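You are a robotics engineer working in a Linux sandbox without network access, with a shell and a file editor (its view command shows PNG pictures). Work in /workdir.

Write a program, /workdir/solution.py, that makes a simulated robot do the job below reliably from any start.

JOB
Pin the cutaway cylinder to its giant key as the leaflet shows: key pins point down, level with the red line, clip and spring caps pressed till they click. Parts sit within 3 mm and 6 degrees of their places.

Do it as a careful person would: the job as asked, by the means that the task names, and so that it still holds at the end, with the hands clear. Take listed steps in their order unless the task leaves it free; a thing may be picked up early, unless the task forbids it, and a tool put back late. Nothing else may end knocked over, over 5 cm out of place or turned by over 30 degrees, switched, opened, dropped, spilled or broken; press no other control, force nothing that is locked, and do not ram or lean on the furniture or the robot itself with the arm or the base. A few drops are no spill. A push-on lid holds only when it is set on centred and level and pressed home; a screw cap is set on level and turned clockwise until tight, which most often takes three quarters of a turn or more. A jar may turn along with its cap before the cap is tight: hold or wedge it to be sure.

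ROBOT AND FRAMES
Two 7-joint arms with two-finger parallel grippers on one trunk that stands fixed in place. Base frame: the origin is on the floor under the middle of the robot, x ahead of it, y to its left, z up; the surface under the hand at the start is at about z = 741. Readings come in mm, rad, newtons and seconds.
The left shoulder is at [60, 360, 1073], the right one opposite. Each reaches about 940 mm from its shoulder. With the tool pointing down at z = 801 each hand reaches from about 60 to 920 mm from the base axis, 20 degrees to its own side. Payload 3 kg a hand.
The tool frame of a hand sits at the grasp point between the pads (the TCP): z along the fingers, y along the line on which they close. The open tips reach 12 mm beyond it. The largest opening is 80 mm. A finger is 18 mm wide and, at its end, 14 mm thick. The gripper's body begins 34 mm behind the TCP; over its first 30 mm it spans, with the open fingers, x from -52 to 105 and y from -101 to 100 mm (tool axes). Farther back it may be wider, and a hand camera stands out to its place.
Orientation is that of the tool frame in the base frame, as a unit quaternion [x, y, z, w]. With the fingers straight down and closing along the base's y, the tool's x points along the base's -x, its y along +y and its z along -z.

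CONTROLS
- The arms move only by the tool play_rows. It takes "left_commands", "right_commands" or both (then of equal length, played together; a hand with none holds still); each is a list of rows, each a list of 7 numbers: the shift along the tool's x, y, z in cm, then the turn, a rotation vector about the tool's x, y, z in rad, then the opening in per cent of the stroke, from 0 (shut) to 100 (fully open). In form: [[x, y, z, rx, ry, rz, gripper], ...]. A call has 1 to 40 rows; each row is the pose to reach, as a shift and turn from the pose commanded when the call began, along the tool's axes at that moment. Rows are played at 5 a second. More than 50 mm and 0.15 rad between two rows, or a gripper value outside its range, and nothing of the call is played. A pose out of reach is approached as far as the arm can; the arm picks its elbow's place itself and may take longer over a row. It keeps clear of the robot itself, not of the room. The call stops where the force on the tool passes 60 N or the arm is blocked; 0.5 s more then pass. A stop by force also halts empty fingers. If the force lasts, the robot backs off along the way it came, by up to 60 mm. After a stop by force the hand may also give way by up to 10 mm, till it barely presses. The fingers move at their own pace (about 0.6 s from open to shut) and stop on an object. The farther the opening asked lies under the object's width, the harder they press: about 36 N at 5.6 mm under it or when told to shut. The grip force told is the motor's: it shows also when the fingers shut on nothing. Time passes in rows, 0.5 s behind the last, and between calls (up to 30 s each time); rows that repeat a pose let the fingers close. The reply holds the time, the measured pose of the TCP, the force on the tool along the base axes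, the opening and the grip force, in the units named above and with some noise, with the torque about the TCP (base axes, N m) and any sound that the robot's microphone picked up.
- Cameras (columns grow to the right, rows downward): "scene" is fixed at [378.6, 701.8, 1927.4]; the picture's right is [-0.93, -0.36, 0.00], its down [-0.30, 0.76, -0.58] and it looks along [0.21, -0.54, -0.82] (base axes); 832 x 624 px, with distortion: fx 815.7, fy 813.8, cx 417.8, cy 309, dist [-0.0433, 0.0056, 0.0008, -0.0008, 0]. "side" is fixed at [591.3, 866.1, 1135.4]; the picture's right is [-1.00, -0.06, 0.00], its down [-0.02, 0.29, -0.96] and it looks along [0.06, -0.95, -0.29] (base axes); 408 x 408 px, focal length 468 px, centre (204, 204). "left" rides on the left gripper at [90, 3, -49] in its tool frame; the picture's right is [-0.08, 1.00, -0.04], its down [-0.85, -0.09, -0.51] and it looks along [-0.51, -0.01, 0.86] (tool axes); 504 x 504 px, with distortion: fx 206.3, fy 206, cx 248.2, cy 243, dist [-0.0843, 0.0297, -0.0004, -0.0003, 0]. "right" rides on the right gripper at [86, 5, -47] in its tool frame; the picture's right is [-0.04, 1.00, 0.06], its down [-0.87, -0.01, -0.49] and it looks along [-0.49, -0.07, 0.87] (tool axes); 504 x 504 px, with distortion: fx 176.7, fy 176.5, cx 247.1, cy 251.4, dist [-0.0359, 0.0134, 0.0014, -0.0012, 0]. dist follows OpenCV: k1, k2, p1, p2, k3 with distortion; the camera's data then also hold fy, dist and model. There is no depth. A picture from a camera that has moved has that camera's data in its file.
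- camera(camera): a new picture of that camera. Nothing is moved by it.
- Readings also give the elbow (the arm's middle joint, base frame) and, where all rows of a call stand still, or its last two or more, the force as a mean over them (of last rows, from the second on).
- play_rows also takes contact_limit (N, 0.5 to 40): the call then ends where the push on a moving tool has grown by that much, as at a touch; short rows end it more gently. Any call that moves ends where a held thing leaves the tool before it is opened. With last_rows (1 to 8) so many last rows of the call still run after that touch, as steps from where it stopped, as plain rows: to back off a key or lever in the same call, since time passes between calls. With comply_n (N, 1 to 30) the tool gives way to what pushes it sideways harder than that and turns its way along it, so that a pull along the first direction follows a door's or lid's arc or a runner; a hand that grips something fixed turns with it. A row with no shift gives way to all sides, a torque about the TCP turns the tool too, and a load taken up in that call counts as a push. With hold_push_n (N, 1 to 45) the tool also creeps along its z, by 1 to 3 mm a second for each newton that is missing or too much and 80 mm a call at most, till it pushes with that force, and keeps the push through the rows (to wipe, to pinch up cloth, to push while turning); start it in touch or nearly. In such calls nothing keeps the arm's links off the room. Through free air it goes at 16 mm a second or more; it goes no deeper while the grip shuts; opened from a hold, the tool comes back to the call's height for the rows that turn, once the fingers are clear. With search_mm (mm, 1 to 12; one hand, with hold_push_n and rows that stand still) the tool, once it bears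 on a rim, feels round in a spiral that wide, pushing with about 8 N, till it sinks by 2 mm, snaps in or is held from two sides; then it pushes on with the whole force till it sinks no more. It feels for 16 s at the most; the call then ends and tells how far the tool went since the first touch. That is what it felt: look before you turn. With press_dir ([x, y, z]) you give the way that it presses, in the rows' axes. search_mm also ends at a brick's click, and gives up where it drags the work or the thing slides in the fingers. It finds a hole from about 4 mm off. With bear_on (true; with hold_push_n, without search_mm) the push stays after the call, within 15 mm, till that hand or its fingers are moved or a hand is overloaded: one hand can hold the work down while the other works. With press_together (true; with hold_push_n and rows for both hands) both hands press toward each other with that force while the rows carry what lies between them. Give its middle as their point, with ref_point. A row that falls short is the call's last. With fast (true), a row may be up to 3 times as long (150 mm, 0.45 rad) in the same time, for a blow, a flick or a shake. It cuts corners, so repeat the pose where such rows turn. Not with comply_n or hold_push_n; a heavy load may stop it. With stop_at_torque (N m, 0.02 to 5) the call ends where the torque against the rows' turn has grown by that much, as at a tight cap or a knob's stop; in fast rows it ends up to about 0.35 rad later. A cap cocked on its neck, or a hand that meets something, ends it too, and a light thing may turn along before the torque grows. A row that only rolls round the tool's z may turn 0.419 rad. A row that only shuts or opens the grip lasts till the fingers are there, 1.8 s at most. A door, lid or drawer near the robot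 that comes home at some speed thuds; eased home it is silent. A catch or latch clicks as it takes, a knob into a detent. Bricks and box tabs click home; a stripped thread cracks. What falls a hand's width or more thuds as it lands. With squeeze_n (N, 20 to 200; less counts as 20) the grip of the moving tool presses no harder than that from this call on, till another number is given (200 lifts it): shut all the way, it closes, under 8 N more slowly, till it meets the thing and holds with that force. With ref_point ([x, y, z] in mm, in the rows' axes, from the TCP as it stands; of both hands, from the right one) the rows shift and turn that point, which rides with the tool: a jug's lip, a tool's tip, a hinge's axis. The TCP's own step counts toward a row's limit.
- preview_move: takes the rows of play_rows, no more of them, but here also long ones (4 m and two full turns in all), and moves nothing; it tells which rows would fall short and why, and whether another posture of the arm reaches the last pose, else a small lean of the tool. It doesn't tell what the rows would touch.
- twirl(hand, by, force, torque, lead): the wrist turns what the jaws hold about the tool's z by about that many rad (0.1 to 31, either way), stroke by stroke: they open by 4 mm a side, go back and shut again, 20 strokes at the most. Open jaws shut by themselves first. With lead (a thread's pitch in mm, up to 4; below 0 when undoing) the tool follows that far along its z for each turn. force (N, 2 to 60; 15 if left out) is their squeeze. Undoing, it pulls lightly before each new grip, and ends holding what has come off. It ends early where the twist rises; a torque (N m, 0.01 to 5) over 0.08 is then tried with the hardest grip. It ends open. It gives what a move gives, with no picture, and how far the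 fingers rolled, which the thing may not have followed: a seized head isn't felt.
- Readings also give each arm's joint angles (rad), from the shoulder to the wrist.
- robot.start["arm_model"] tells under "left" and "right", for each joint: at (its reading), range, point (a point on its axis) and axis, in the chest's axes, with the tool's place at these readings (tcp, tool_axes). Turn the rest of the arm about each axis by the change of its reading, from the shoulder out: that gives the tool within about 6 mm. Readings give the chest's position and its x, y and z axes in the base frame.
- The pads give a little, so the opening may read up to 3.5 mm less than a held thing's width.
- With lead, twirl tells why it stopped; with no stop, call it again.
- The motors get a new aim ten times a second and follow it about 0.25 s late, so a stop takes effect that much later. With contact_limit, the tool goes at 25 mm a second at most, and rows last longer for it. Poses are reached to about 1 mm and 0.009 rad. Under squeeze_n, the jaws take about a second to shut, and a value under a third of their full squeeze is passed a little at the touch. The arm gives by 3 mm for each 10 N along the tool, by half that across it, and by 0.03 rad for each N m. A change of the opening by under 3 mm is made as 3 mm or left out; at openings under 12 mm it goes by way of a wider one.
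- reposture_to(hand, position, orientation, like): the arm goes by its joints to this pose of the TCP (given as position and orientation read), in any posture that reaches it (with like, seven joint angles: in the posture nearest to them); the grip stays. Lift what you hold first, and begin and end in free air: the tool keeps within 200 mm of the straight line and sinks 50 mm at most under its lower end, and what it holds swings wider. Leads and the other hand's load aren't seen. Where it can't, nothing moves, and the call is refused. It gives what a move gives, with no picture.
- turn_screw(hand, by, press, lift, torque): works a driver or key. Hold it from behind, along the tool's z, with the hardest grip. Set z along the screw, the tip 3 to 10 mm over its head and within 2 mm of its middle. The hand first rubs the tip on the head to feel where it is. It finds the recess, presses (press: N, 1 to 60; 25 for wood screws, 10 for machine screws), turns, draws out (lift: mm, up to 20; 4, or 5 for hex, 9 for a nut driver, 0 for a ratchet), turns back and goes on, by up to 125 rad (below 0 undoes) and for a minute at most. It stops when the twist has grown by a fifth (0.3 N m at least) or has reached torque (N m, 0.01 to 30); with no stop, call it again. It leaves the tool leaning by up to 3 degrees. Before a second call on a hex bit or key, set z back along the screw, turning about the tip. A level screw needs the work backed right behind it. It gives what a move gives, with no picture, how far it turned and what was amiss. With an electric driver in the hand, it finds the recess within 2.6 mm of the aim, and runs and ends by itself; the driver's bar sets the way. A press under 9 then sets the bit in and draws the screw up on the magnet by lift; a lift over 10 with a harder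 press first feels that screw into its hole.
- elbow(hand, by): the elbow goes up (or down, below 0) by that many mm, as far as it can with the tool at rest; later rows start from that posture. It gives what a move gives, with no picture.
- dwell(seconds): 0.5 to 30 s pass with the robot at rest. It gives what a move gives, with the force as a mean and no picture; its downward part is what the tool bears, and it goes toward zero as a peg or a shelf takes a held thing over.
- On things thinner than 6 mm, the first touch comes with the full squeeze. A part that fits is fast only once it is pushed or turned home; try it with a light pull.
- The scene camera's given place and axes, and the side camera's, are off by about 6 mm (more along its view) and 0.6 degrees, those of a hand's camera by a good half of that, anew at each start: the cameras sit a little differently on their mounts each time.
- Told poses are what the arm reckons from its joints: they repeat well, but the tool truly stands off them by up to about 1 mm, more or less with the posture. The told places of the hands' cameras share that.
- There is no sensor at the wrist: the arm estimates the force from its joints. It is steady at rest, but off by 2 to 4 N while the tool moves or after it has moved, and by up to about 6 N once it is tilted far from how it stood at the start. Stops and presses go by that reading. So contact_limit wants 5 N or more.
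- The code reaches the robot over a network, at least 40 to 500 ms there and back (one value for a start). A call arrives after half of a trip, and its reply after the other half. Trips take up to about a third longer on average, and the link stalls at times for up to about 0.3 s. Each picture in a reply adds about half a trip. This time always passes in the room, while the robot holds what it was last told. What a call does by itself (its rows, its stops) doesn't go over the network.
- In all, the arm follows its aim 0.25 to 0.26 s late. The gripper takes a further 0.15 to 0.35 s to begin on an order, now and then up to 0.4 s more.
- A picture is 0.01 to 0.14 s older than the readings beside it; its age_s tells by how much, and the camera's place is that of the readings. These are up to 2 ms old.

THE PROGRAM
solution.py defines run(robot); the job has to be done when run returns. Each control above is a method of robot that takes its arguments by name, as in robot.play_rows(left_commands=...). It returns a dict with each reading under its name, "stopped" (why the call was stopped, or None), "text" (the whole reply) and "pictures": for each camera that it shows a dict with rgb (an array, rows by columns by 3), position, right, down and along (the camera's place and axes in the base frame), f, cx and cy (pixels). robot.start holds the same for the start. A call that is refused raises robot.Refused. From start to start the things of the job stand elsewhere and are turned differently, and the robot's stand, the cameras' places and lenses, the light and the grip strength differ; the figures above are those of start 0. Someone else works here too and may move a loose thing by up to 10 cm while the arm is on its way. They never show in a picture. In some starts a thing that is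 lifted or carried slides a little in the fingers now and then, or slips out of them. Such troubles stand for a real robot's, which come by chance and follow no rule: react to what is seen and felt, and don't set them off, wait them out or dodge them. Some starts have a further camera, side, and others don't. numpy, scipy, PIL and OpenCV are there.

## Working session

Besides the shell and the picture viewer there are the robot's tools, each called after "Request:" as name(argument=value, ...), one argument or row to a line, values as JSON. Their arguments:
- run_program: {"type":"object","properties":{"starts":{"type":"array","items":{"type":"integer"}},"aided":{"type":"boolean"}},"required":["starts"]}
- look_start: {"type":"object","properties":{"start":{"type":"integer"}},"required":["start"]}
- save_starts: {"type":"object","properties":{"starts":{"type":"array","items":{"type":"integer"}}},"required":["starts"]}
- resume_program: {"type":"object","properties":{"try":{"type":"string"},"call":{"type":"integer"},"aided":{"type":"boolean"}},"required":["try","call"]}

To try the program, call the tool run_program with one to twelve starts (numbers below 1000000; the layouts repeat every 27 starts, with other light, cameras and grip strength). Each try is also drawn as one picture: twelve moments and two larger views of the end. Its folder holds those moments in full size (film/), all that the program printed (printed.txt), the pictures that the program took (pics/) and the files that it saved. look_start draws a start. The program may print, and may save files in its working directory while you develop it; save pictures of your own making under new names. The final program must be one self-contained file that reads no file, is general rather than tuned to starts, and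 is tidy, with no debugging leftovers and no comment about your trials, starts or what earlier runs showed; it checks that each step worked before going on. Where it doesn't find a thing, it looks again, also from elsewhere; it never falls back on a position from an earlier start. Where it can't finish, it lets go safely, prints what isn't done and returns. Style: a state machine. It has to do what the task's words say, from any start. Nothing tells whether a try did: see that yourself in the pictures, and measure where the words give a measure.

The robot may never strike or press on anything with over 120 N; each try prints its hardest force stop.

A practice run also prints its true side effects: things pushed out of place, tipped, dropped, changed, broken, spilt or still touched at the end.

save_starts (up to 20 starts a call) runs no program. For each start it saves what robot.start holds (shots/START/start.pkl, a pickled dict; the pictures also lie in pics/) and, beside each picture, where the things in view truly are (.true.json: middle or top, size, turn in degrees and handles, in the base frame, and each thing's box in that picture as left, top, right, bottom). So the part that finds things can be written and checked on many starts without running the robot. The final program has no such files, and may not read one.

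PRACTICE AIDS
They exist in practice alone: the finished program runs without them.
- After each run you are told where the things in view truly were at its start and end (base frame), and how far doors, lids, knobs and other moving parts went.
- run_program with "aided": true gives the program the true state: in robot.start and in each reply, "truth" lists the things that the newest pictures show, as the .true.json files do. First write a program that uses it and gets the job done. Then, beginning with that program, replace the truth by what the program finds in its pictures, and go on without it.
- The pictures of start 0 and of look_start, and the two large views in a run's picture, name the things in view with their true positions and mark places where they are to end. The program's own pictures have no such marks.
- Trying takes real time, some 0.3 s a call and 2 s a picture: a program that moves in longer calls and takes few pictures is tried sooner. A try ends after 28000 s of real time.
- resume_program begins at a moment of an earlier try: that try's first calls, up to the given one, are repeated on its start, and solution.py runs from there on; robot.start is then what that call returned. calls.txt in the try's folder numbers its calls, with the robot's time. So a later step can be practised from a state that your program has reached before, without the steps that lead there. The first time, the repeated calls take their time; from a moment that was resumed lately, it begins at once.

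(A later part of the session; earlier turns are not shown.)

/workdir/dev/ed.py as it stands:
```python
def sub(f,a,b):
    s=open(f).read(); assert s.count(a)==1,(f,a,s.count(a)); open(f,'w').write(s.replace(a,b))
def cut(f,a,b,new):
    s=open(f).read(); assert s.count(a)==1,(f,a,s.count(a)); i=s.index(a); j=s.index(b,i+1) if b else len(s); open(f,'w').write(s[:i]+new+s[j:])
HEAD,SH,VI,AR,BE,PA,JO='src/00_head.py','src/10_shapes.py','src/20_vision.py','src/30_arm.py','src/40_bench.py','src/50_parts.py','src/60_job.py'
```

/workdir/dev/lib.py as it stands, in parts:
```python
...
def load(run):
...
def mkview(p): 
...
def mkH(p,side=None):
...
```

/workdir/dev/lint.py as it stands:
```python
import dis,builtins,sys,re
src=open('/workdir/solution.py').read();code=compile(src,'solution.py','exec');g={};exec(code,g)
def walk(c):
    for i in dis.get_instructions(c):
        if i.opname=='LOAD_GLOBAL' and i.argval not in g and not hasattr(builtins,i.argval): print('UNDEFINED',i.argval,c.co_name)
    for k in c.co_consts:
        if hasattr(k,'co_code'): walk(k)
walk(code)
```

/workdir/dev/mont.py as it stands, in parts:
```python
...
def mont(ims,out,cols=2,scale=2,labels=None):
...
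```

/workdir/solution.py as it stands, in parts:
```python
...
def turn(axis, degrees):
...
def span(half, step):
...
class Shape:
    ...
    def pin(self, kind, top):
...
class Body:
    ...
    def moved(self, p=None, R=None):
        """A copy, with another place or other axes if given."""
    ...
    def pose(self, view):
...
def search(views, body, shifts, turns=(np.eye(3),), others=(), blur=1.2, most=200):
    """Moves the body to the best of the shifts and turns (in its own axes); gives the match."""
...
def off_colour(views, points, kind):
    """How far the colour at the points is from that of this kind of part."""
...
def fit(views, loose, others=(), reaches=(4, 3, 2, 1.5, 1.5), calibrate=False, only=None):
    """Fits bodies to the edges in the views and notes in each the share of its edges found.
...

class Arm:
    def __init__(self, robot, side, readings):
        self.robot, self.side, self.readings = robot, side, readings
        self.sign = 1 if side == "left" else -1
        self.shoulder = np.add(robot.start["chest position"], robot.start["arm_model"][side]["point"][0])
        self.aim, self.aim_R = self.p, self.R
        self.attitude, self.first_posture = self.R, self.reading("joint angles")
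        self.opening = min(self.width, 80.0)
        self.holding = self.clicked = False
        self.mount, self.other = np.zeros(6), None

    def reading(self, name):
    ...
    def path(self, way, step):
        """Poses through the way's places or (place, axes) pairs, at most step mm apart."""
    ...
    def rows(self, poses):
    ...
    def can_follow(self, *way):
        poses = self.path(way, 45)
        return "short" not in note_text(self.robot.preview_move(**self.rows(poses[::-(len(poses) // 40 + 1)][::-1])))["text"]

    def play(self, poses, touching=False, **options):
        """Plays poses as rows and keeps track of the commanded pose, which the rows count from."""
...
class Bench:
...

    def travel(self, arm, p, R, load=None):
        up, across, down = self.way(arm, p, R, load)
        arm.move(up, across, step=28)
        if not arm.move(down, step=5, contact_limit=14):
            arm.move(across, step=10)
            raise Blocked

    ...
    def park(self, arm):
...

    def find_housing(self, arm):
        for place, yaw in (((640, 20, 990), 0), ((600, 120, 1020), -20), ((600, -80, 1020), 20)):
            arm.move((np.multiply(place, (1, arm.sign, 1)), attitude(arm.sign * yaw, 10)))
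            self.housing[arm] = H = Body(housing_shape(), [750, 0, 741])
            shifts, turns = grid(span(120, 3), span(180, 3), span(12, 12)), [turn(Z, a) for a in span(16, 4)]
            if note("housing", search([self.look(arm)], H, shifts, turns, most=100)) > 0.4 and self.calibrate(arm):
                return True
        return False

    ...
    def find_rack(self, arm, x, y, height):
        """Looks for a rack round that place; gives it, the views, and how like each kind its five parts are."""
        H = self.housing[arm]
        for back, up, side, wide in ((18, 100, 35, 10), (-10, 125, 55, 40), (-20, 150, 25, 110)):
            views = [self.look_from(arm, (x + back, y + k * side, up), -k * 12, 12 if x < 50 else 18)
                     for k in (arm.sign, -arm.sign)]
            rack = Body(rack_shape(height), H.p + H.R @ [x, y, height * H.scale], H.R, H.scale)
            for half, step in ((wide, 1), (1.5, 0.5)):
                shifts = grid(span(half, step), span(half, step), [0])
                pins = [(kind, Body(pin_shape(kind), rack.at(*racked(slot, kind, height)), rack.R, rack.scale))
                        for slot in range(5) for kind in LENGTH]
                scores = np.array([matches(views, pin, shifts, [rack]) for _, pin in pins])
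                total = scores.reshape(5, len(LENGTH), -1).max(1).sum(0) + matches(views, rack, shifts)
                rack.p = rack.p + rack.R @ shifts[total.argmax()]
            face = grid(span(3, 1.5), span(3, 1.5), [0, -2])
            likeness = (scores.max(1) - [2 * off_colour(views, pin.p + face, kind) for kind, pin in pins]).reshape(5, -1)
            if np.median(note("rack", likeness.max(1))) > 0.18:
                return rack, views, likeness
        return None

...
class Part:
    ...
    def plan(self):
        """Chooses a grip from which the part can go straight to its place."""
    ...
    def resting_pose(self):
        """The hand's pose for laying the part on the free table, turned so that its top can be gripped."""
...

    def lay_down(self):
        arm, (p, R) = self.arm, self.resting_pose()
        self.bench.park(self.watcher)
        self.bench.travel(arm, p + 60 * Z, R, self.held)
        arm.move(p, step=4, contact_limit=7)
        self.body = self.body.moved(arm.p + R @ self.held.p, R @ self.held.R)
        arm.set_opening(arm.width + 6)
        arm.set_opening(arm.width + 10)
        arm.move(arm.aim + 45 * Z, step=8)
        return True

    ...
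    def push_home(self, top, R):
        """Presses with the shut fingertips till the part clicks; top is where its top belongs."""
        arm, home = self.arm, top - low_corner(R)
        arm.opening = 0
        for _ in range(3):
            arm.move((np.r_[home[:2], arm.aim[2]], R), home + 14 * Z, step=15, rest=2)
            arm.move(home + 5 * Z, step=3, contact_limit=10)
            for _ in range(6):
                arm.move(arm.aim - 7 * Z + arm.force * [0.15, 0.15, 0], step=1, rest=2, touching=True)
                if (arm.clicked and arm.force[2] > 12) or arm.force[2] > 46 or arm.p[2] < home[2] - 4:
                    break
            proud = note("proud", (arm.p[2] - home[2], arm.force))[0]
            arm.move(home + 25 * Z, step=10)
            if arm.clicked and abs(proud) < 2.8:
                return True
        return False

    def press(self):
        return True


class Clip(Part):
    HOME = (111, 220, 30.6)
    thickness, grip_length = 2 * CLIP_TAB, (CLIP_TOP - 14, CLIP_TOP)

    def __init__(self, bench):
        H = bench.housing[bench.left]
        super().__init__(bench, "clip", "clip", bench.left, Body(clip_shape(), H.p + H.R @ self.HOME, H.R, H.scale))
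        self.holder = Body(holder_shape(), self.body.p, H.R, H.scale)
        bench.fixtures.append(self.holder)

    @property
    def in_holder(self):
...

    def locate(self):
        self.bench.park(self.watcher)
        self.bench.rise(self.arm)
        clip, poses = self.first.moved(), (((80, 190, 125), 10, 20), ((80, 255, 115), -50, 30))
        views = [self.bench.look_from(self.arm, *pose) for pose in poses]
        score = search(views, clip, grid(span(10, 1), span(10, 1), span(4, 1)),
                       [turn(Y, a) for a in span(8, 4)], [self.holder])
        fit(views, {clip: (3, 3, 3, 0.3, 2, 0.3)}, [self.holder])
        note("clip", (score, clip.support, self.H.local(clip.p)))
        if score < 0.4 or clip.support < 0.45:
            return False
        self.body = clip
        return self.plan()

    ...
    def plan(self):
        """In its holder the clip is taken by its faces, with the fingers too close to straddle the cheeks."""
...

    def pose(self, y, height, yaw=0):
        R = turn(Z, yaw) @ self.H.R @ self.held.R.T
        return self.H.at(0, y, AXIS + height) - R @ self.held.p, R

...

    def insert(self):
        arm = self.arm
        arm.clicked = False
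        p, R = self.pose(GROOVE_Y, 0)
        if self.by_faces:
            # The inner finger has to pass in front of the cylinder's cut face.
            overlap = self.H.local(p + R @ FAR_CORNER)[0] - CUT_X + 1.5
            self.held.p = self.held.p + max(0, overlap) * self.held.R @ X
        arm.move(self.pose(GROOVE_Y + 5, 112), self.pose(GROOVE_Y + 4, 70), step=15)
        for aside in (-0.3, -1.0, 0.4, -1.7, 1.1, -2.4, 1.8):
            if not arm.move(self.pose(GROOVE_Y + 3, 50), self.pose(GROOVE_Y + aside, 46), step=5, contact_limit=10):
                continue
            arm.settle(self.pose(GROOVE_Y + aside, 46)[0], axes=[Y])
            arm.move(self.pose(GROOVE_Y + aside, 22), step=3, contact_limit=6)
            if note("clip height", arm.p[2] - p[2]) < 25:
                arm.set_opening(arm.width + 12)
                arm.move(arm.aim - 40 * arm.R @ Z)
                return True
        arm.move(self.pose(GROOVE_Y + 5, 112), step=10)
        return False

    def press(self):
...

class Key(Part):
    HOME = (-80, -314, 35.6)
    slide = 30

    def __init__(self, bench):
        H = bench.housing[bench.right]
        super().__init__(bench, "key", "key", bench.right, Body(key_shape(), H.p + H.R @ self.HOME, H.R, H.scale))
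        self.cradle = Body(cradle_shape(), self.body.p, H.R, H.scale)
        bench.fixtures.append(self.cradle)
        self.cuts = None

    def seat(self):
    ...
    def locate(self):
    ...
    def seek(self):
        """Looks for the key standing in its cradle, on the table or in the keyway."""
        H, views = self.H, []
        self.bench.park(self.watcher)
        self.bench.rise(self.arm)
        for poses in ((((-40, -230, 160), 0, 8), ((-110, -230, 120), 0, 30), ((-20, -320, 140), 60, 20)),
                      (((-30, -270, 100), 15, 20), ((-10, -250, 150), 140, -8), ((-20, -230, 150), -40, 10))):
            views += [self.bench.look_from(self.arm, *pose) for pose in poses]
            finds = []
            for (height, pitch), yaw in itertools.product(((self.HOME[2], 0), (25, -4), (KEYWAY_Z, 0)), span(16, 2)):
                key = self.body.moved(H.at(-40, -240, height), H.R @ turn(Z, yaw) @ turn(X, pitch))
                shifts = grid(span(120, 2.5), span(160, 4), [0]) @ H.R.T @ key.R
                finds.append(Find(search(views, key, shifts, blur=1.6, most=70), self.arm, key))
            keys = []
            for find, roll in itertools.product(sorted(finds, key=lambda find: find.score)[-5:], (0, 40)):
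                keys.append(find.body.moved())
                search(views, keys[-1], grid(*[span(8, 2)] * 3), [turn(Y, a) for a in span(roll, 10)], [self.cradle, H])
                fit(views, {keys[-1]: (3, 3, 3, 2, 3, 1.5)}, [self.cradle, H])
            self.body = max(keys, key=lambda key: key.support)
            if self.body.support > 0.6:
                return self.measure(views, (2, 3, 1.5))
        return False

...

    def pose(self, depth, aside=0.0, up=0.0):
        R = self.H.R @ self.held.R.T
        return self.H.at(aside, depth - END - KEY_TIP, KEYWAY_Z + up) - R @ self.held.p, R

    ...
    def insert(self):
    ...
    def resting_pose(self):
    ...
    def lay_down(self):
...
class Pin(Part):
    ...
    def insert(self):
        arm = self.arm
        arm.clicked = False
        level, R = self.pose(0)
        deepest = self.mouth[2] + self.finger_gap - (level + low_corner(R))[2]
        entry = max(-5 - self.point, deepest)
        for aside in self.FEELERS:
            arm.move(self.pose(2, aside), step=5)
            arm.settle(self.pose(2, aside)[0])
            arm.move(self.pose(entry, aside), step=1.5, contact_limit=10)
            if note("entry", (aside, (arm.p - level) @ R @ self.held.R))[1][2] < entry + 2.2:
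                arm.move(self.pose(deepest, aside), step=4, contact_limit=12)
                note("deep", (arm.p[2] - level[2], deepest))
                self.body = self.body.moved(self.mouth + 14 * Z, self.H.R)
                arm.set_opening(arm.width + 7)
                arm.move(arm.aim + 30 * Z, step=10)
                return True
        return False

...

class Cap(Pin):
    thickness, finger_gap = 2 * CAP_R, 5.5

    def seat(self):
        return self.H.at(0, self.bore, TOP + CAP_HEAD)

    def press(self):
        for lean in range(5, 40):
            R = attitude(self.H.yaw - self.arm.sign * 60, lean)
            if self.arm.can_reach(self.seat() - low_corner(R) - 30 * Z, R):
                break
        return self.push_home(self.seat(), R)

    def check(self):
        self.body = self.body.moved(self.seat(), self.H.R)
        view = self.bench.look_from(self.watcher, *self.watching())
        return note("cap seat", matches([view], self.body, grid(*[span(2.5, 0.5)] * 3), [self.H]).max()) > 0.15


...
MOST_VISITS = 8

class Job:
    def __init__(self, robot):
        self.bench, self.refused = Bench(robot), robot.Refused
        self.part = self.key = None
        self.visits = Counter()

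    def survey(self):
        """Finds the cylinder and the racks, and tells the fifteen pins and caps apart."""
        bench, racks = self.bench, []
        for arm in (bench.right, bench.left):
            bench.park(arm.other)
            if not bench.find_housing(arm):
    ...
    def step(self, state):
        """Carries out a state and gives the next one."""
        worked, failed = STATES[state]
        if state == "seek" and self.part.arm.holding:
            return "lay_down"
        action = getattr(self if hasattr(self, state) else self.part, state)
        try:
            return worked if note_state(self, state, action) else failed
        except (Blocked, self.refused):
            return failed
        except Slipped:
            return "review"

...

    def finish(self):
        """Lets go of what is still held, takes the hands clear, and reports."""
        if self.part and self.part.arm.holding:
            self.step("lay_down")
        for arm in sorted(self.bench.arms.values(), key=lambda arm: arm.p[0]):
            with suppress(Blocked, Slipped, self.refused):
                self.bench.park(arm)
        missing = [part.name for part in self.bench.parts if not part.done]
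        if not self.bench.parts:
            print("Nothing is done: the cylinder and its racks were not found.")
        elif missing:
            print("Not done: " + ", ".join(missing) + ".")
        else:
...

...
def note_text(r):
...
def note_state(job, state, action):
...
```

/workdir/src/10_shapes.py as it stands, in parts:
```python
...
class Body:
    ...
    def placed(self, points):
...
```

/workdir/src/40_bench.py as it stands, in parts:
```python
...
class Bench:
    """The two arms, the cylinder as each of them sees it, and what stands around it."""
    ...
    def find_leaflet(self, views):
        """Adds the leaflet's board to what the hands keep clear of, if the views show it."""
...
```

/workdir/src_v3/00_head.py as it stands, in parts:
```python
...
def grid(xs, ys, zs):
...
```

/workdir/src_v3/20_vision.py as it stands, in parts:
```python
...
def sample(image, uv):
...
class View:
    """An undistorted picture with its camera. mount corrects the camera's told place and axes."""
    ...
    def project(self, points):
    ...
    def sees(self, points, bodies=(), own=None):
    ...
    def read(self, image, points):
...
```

```bash
cd /workdir && cat > dev/t28.py <<'E'
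exec(open('/workdir/dev/lib.py').read())
note=lambda l,v:v
tiles=[]
for run in sys.argv[1:]:
    S=load(run); P=[p for p in S if 'overview' in p['tag']][:8]; V=[mkview(p) for p in P]; H=mkH(P[-1],'right')
    b=Bench.__new__(Bench); b.right=1; b.housing={1:H}; b.fixtures=[]; b.find_leaflet(V); L=b.fixtures[0]; L.p+=4*X
    mount={p['cam']:p['mount'] for p in P}
    zs=np.arange(310,150,-1.4); ys=np.arange(200,-200,-1.4); pts=L.placed(grid([0],ys,zs)); best=None
    for p in S[:45]:
        v=View(p,mount[p['cam']],p['tools']); f=v.sees(pts[::97],[H]).mean()+1e-4*np.ptp(v.project(pts[::97])[:,0])
        if best is None or f>best[0]: best=f,v
    im=sample(best[1].rgb,best[1].project(pts).reshape(len(ys),len(zs),2)).transpose(1,0,2)
    tiles.append(np.ascontiguousarray(np.clip(im*220/np.percentile(im,85,axis=(0,1)),0,255).astype(np.uint8)))
mont(tiles,'/workdir/v/m.png',5,1,[r[-3:] for r in sys.argv[1:]])
E
python3 dev/t28.py $(cd runs; ls -d 027* 029_start13[0-7] 030*)
```

```text
/workdir/dev/t28.py:13: RuntimeWarning: invalid value encountered in divide
  tiles.append(np.ascontiguousarray(np.clip(im*220/np.percentile(im,85,axis=(0,1)),0,255).astype(np.uint8)))
/workdir/dev/t28.py:13: RuntimeWarning: invalid value encountered in cast
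  tiles.append(np.ascontiguousarray(np.clip(im*220/np.percentile(im,85,axis=(0,1)),0,255).astype(np.uint8)))
/workdir/dev/t28.py:13: RuntimeWarning: divide by zero encountered in divide
  tiles.append(np.ascontiguousarray(np.clip(im*220/np.percentile(im,85,axis=(0,1)),0,255).astype(np.uint8)))
```

View /workdir/v/m.png

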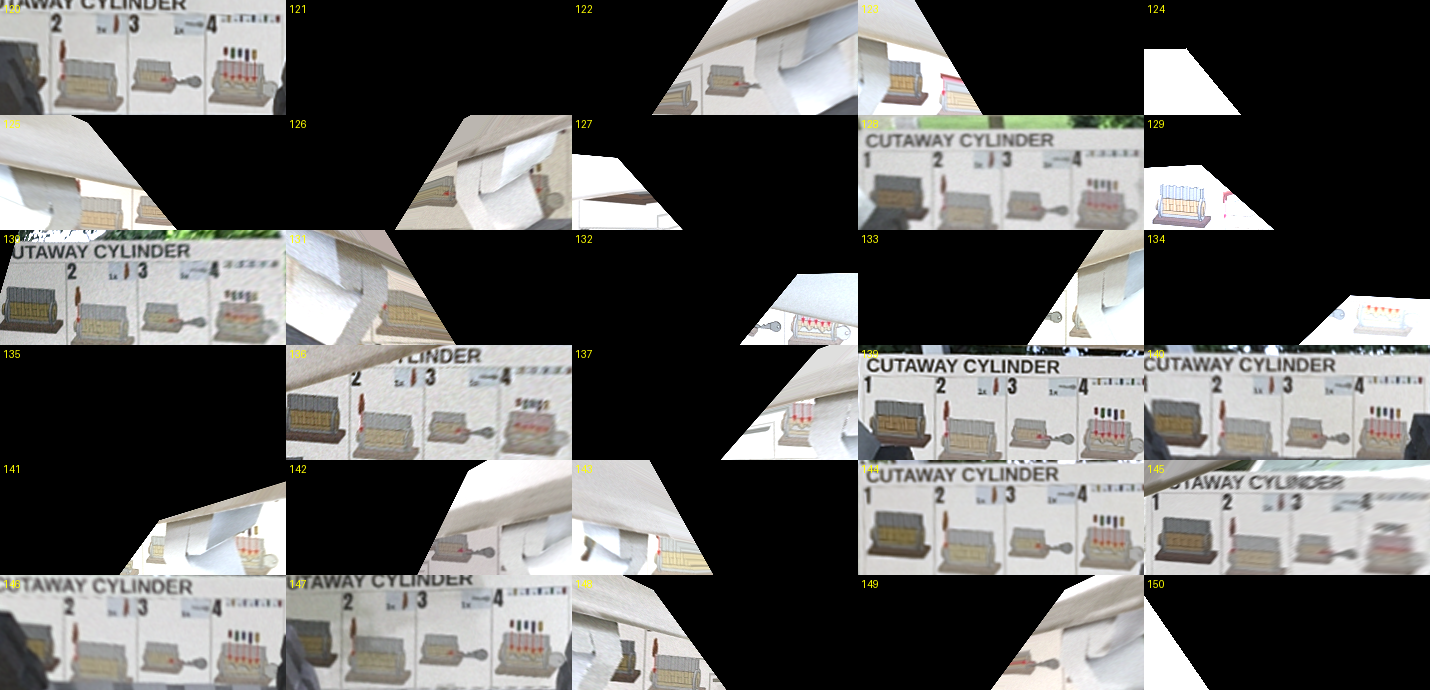

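```bash
cd /workdir && sed -i 's/+1e-4\*np.ptp(v.project(pts\[::97\])\[:,0\])//' dev/t28.py && python3 dev/t28.py $(cd runs; ls -d 027* 029_start13[0-7] 030*)
```

```text
(no output)
```

View /workdir/v/m.png

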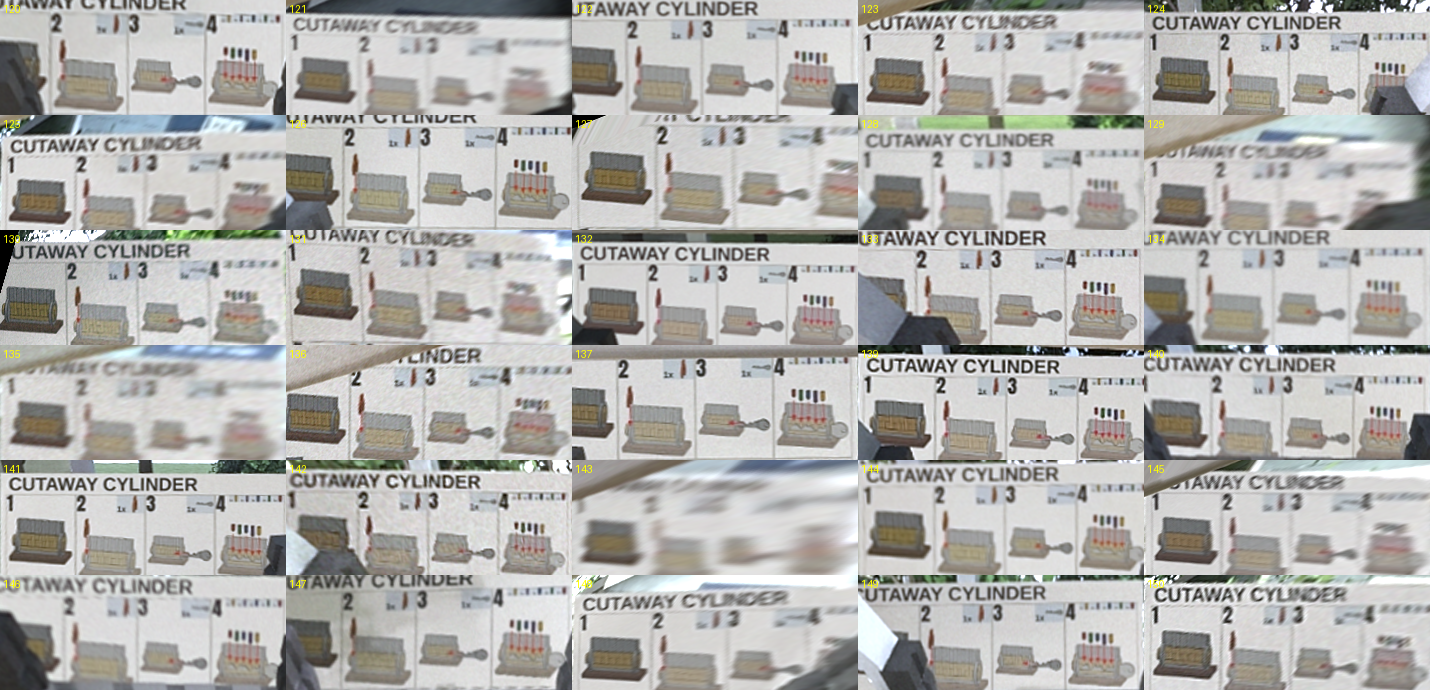

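```bash
cd /workdir && python3 - <<'E'
exec(open('dev/ed.py').read())
sub(PA,'''            proud = note("proud", (arm.p[2] - home[2], arm.force))[0]
''','''            proud = arm.p[2] - home[2]
            note("proud", (proud, arm.force))
''')
sub(PA,'''            if note("entry", (aside, (arm.p - level) @ R @ self.held.R))[1][2] < entry + 2.2:
''','''            note("entry", (aside, (arm.p - level) @ R @ self.held.R))
            if arm.p[2] - level[2] < entry + 2.2:
''')
sub(AR,'''        poses = self.path(way, 45)
        return "short" not in note_text(self.robot.preview_move(**self.rows(poses[::-(len(poses) // 40 + 1)][::-1])))["text"]
''','''        poses = self.path(way, 45)
        thinned = poses[::-(len(poses) // 40 + 1)][::-1]
        return "short" not in note_text(self.robot.preview_move(**self.rows(thinned)))["text"]
''')
sub(BE,'''            likeness = (scores.max(1) - [2 * off_colour(views, pin.p + face, kind) for kind, pin in pins]).reshape(5, -1)
''','''            wrong_colour = [2 * off_colour(views, pin.p + face, kind) for kind, pin in pins]
            likeness = (scores.max(1) - wrong_colour).reshape(5, -1)
''')
sub(PA,'''            keys = []
            for find, roll in itertools.product(sorted(finds, key=lambda find: find.score)[-5:], (0, 40)):
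                keys.append(find.body.moved())
                search(views, keys[-1], grid(*[span(8, 2)] * 3), [turn(Y, a) for a in span(roll, 10)], [self.cradle, H])
                fit(views, {keys[-1]: (3, 3, 3, 2, 3, 1.5)}, [self.cradle, H])
''','''            keys = []
            for find, roll in itertools.product(sorted(finds, key=lambda find: find.score)[-5:], (0, 40)):
                key = find.body.moved()
                search(views, key, grid(*[span(8, 2)] * 3), [turn(Y, a) for a in span(roll, 10)], [self.cradle, H])
                fit(views, {key: (3, 3, 3, 2, 3, 1.5)}, [self.cradle, H])
                keys.append(key)
''')
cut(JO,'''        try:
            return worked if note_state''','''    def finish(self):''','''        subject = self.part.name if self.part else "kit"
        try:
            return worked if note_state(self, state, action) else failed
        except (Blocked, self.refused):
            print(f"The way was blocked at '{state}' for the {subject}.")
            return failed
        except Slipped:
            print(f"The {subject} has slipped from the fingers.")
            return "review"

    def run(self):
        state = "survey"
        try:
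            while state != "stop" and self.visits[state] < MOST_VISITS:
                self.visits[state] += 1
                state = self.step(state)
        finally:
            self.finish()

''')
# docstrings for the steps that had none
sub(AR,'''class Arm:
''','''class Arm:
    """One arm, moved by poses in the base frame. aim and aim_R are the pose last commanded."""

''')
sub(BE,'''    def travel(self, arm, p, R, load=None):
''','''    def travel(self, arm, p, R, load=None):
        """Goes that way, feeling for contact on the way down."""
''')
sub(BE,'''    def find_housing(self, arm):
''','''    def find_housing(self, arm):
        """Looks for the cylinder from up to three places, then measures it closely."""
''')
sub(PA,'''    def lay_down(self):
        arm, (p, R) = self.arm, self.resting_pose()
''','''    def lay_down(self):
        """Lowers the part till it touches, and lets go."""
        arm, (p, R) = self.arm, self.resting_pose()
''')
sub(PA,'''    def press(self):
        return True
''','''    def press(self):
        """Only the clip and the caps have to be pressed."""
        return True
''')
sub(PA,'''class Clip(Part):
''','''class Clip(Part):
    """The clip for the plug's groove. HOME is its place in the kit, where it is looked for first."""

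''')
sub(PA,'''class Key(Part):
''','''class Key(Part):
    """The giant key. HOME is its place in the kit, where it is looked for first."""

''')
sub(PA,'''class Cap(Pin):
''','''class Cap(Pin):
    """A spring cap: it goes in like a pin and is then pressed home."""

''')
sub(PA,'''    def pose(self, y, height, yaw=0):
''','''    def pose(self, y, height, yaw=0):
        """The hand's pose that holds the clip at this y, this high over the plug's axis."""
''')
sub(PA,'''    def pose(self, depth, aside=0.0, up=0.0):
''','''    def pose(self, depth, aside=0.0, up=0.0):
        """The hand's pose that holds the key's tip this deep in the keyway."""
''')
sub(PA,'''    def insert(self):
        arm = self.arm
        arm.clicked = False
        p, R =''','''    def insert(self):
        """Feels for the groove, and lets go once the clip stands in it."""
        arm = self.arm
        arm.clicked = False
        p, R =''')
sub(PA,'''    def insert(self):
        arm = self.arm
        for aside in (0, 0.7''','''    def insert(self):
        """Feels for the keyway, and pushes the key in up to its shoulder."""
        arm = self.arm
        for aside in (0, 0.7''')
sub(PA,'''    def insert(self):
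        arm = self.arm
        arm.clicked = False
        level, R''','''    def insert(self):
        """Feels for the bore, lowers the part as far as the fingers allow, and lets go."""
        arm = self.arm
        arm.clicked = False
        level, R''')
sub(PA,'''    def locate(self):
        self.bench.park(self.watcher)
        if not self.plan():''','''    def locate(self):
        """Makes sure from just above that the part still stands in its slot."""
        self.bench.park(self.watcher)
        if not self.plan():''')
sub(JO,'''class Job:
''','''class Job:
    """The state machine: survey, record and choose are its own states, the others those of the part in hand."""

''')
E
cat > dev/final.py <<'E'
import ast,glob
src=''.join(open(f).read() for f in sorted(glob.glob('/workdir/src/*.py')))
def isnote(n): return isinstance(n,ast.Call) and isinstance(n.func,ast.Name) and n.func.id in('note','note_text','note_state')
while True:
    tree=ast.parse(src); lines=src.splitlines(True); off=lambda l,c:sum(map(len,lines[:l-1]))+c
    st=next((n for n in ast.walk(tree) if isinstance(n,ast.Expr) and isnote(n.value)),None)
    if st: src=''.join(lines[:st.lineno-1]+lines[st.end_lineno:]); continue
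    n=next((n for n in ast.walk(tree) if isnote(n)),None)
    if not n: break
    new=ast.get_source_segment(src,n.args[-1])+'()'*(n.func.id=='note_state')
    src=src[:off(n.lineno,n.col_offset)]+new+src[off(n.end_lineno,n.end_col_offset):]
src+='\n\ndef run(robot):\n    Job(robot).run()\n'
open('/workdir/solution.py','w').write(src)
for i,l in enumerate(src.splitlines(),1):
    if len(l)>120 or l!=l.rstrip(): print('LONG',i,len(l))
tree=ast.parse(src)
for f in ast.walk(tree):
    if isinstance(f,ast.FunctionDef):
        S={n.id for n in ast.walk(f) if isinstance(n,ast.Name) and isinstance(n.ctx,ast.Store)}|{a.arg for a in f.args.args}
        L={n.id for n in ast.walk(f) if isinstance(n,ast.Name) and isinstance(n.ctx,ast.Load)}
        if S-L-{'_','self'}: print('UNUSED',f.name,S-L-{'_','self'})
import re,collections
cnt=collections.Counter(re.findall(r'[A-Za-z_]\w*',src))
names={n.name for n in ast.walk(tree) if isinstance(n,(ast.FunctionDef,ast.ClassDef))}|{n.id for s in tree.body if isinstance(s,ast.Assign) for n in ast.walk(s) if isinstance(n,ast.Name)}|{n.attr for n in ast.walk(tree) if isinstance(n,ast.Attribute) and isinstance(n.ctx,ast.Store)}|{a.asname or a.name for s in tree.body if isinstance(s,(ast.Import,ast.ImportFrom)) for a in s.names}
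print('once:',[n for n in names if cnt[n]<2])
E
python3 dev/final.py; python3 dev/lint.py; wc -l solution.py; grep -n "note\|pickle\|open(\|truth" solution.py; sed -n '/^# -* the job/,$p' solution.py
```

```text
once: []
1729 solution.py
559:    """Fits bodies to the edges in the views and notes in each the share of its edges found.
# ---------------------------------------------------------------- the job

# The racks' places in the kit, where each is looked for first: hand, x, y and height.
RACKS = (("left", -60, 248, 18), ("left", 25, 248, 14.6), ("right", 85, -271.5, 21.8))

# For each state, the next one when it has worked and when it has not. A slip leads to "review".
STATES = {
    "survey": ("record", "survey"),
    "record": ("choose", "record"),
    "choose": ("locate", "stop"),
    "locate": ("pick", "seek"),
    "pick": ("align", "seek"),
    "align": ("insert", "lay_down"),
    "insert": ("press", "align"),
    "press": ("check", "seek"),
    "check": ("record", "seek"),
    "review": ("press", "seek"),
    "seek": ("plan", "stop"),
    "plan": ("pick", "gather"),
    "gather": ("lay_down", "seek"),
    "lay_down": ("seek", "lay_down"),
}
MOST_VISITS = 8


class Job:
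    """The state machine: survey, record and choose are its own states, the others those of the part in hand."""

    def __init__(self, robot):
        self.bench, self.refused = Bench(robot), robot.Refused
        self.part = self.key = None
        self.visits = Counter()

    def survey(self):
        """Finds the cylinder and the racks, and tells the fifteen pins and caps apart."""
        bench, racks = self.bench, []
        for arm in (bench.right, bench.left):
            bench.park(arm.other)
            if not bench.find_housing(arm):
                return False
            for side, *place in RACKS:
                if side == arm.side:
                    found = bench.find_rack(arm, *place)
                    if found is None:
                        return False
                    racks.append((arm, place[2], *found))
        wanted = [*KEY_PINS, *["driver", "cap"] * 5]
        likeness = np.vstack([rack[-1] for rack in racks])[:, [list(LENGTH).index(kind) for kind in wanted]]
        kinds = np.array(wanted)[linear_sum_assignment(-likeness)[1]].reshape(-1, 5).tolist()
        pins = []
        for (arm, height, rack, views, _), row in zip(racks, kinds):
            filled = Body(Shape(1.5), rack.p, rack.R, rack.scale)
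            tops = [racked(slot, kind, height) for slot, kind in enumerate(row)]
            for kind, top in zip(row, tops):
                filled.shape.pin(kind, top)
            fit(views, {filled: (2, 2, 0.3, 0, 0, 0.5)}, [rack])
            rack.p, rack.R = filled.p, filled.R
            bench.fixtures.append(rack)
            for kind, top in zip(row, tops):
                body = Body(pin_shape(kind), rack.at(*top), rack.R, rack.scale)
                pins.append((Cap if kind == "cap" else Pin)(bench, kind, arm, body, rack))
        self.key = Key(bench)
        bench.parts = [Clip(bench), self.key, *sorted(pins, key=lambda pin: {"driver": 1, "cap": 2}.get(pin.kind, 0))]
        return True

    def record(self):
        """Pictures the table at the outset and once the key is in, so that a part that falls shows up as a change."""
        bench = self.bench
        if self.part in (None, self.key):
            bench.recorded = {arm: bench.overview(arm) for arm in bench.arms.values()}
        if self.part is None:
            bench.find_leaflet(bench.recorded[bench.left] + bench.recorded[bench.right])
        return True

    def choose(self):
        """Takes the next part in the leaflet's order; False once all are in."""
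        if self.part:
            self.part.done = True
        self.visits.clear()
        self.part = part = next((part for part in self.bench.parts if not part.done), None)
        if isinstance(part, Pin):
            if part.kind in KEY_PINS:
                part.bore = BORES[self.key.cuts.index(part.kind)]
            else:
                taken = [other.bore for other in self.bench.parts if other.kind == part.kind]
                part.bore = max((y for y in BORES if y not in taken), key=lambda y: y * part.arm.sign)
        return part is not None

    def step(self, state):
        """Carries out a state and gives the next one."""
        worked, failed = STATES[state]
        if state == "seek" and self.part.arm.holding:
            return "lay_down"
        action = getattr(self if hasattr(self, state) else self.part, state)
        subject = self.part.name if self.part else "kit"
        try:
            return worked if action() else failed
        except (Blocked, self.refused):
            print(f"The way was blocked at '{state}' for the {subject}.")
            return failed
        except Slipped:
            print(f"The {subject} has slipped from the fingers.")
            return "review"

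    def run(self):
        state = "survey"
        try:
            while state != "stop" and self.visits[state] < MOST_VISITS:
                self.visits[state] += 1
                state = self.step(state)
        finally:
            self.finish()

    def finish(self):
        """Lets go of what is still held, takes the hands clear, and reports."""
        if self.part and self.part.arm.holding:
            self.step("lay_down")
        for arm in sorted(self.bench.arms.values(), key=lambda arm: arm.p[0]):
            with suppress(Blocked, Slipped, self.refused):
                self.bench.park(arm)
        missing = [part.name for part in self.bench.parts if not part.done]
        if not self.bench.parts:
            print("Nothing is done: the cylinder and its racks were not found.")
        elif missing:
            print("Not done: " + ", ".join(missing) + ".")
        else:
            print("All done.")


def run(robot):
    Job(robot).run()
```

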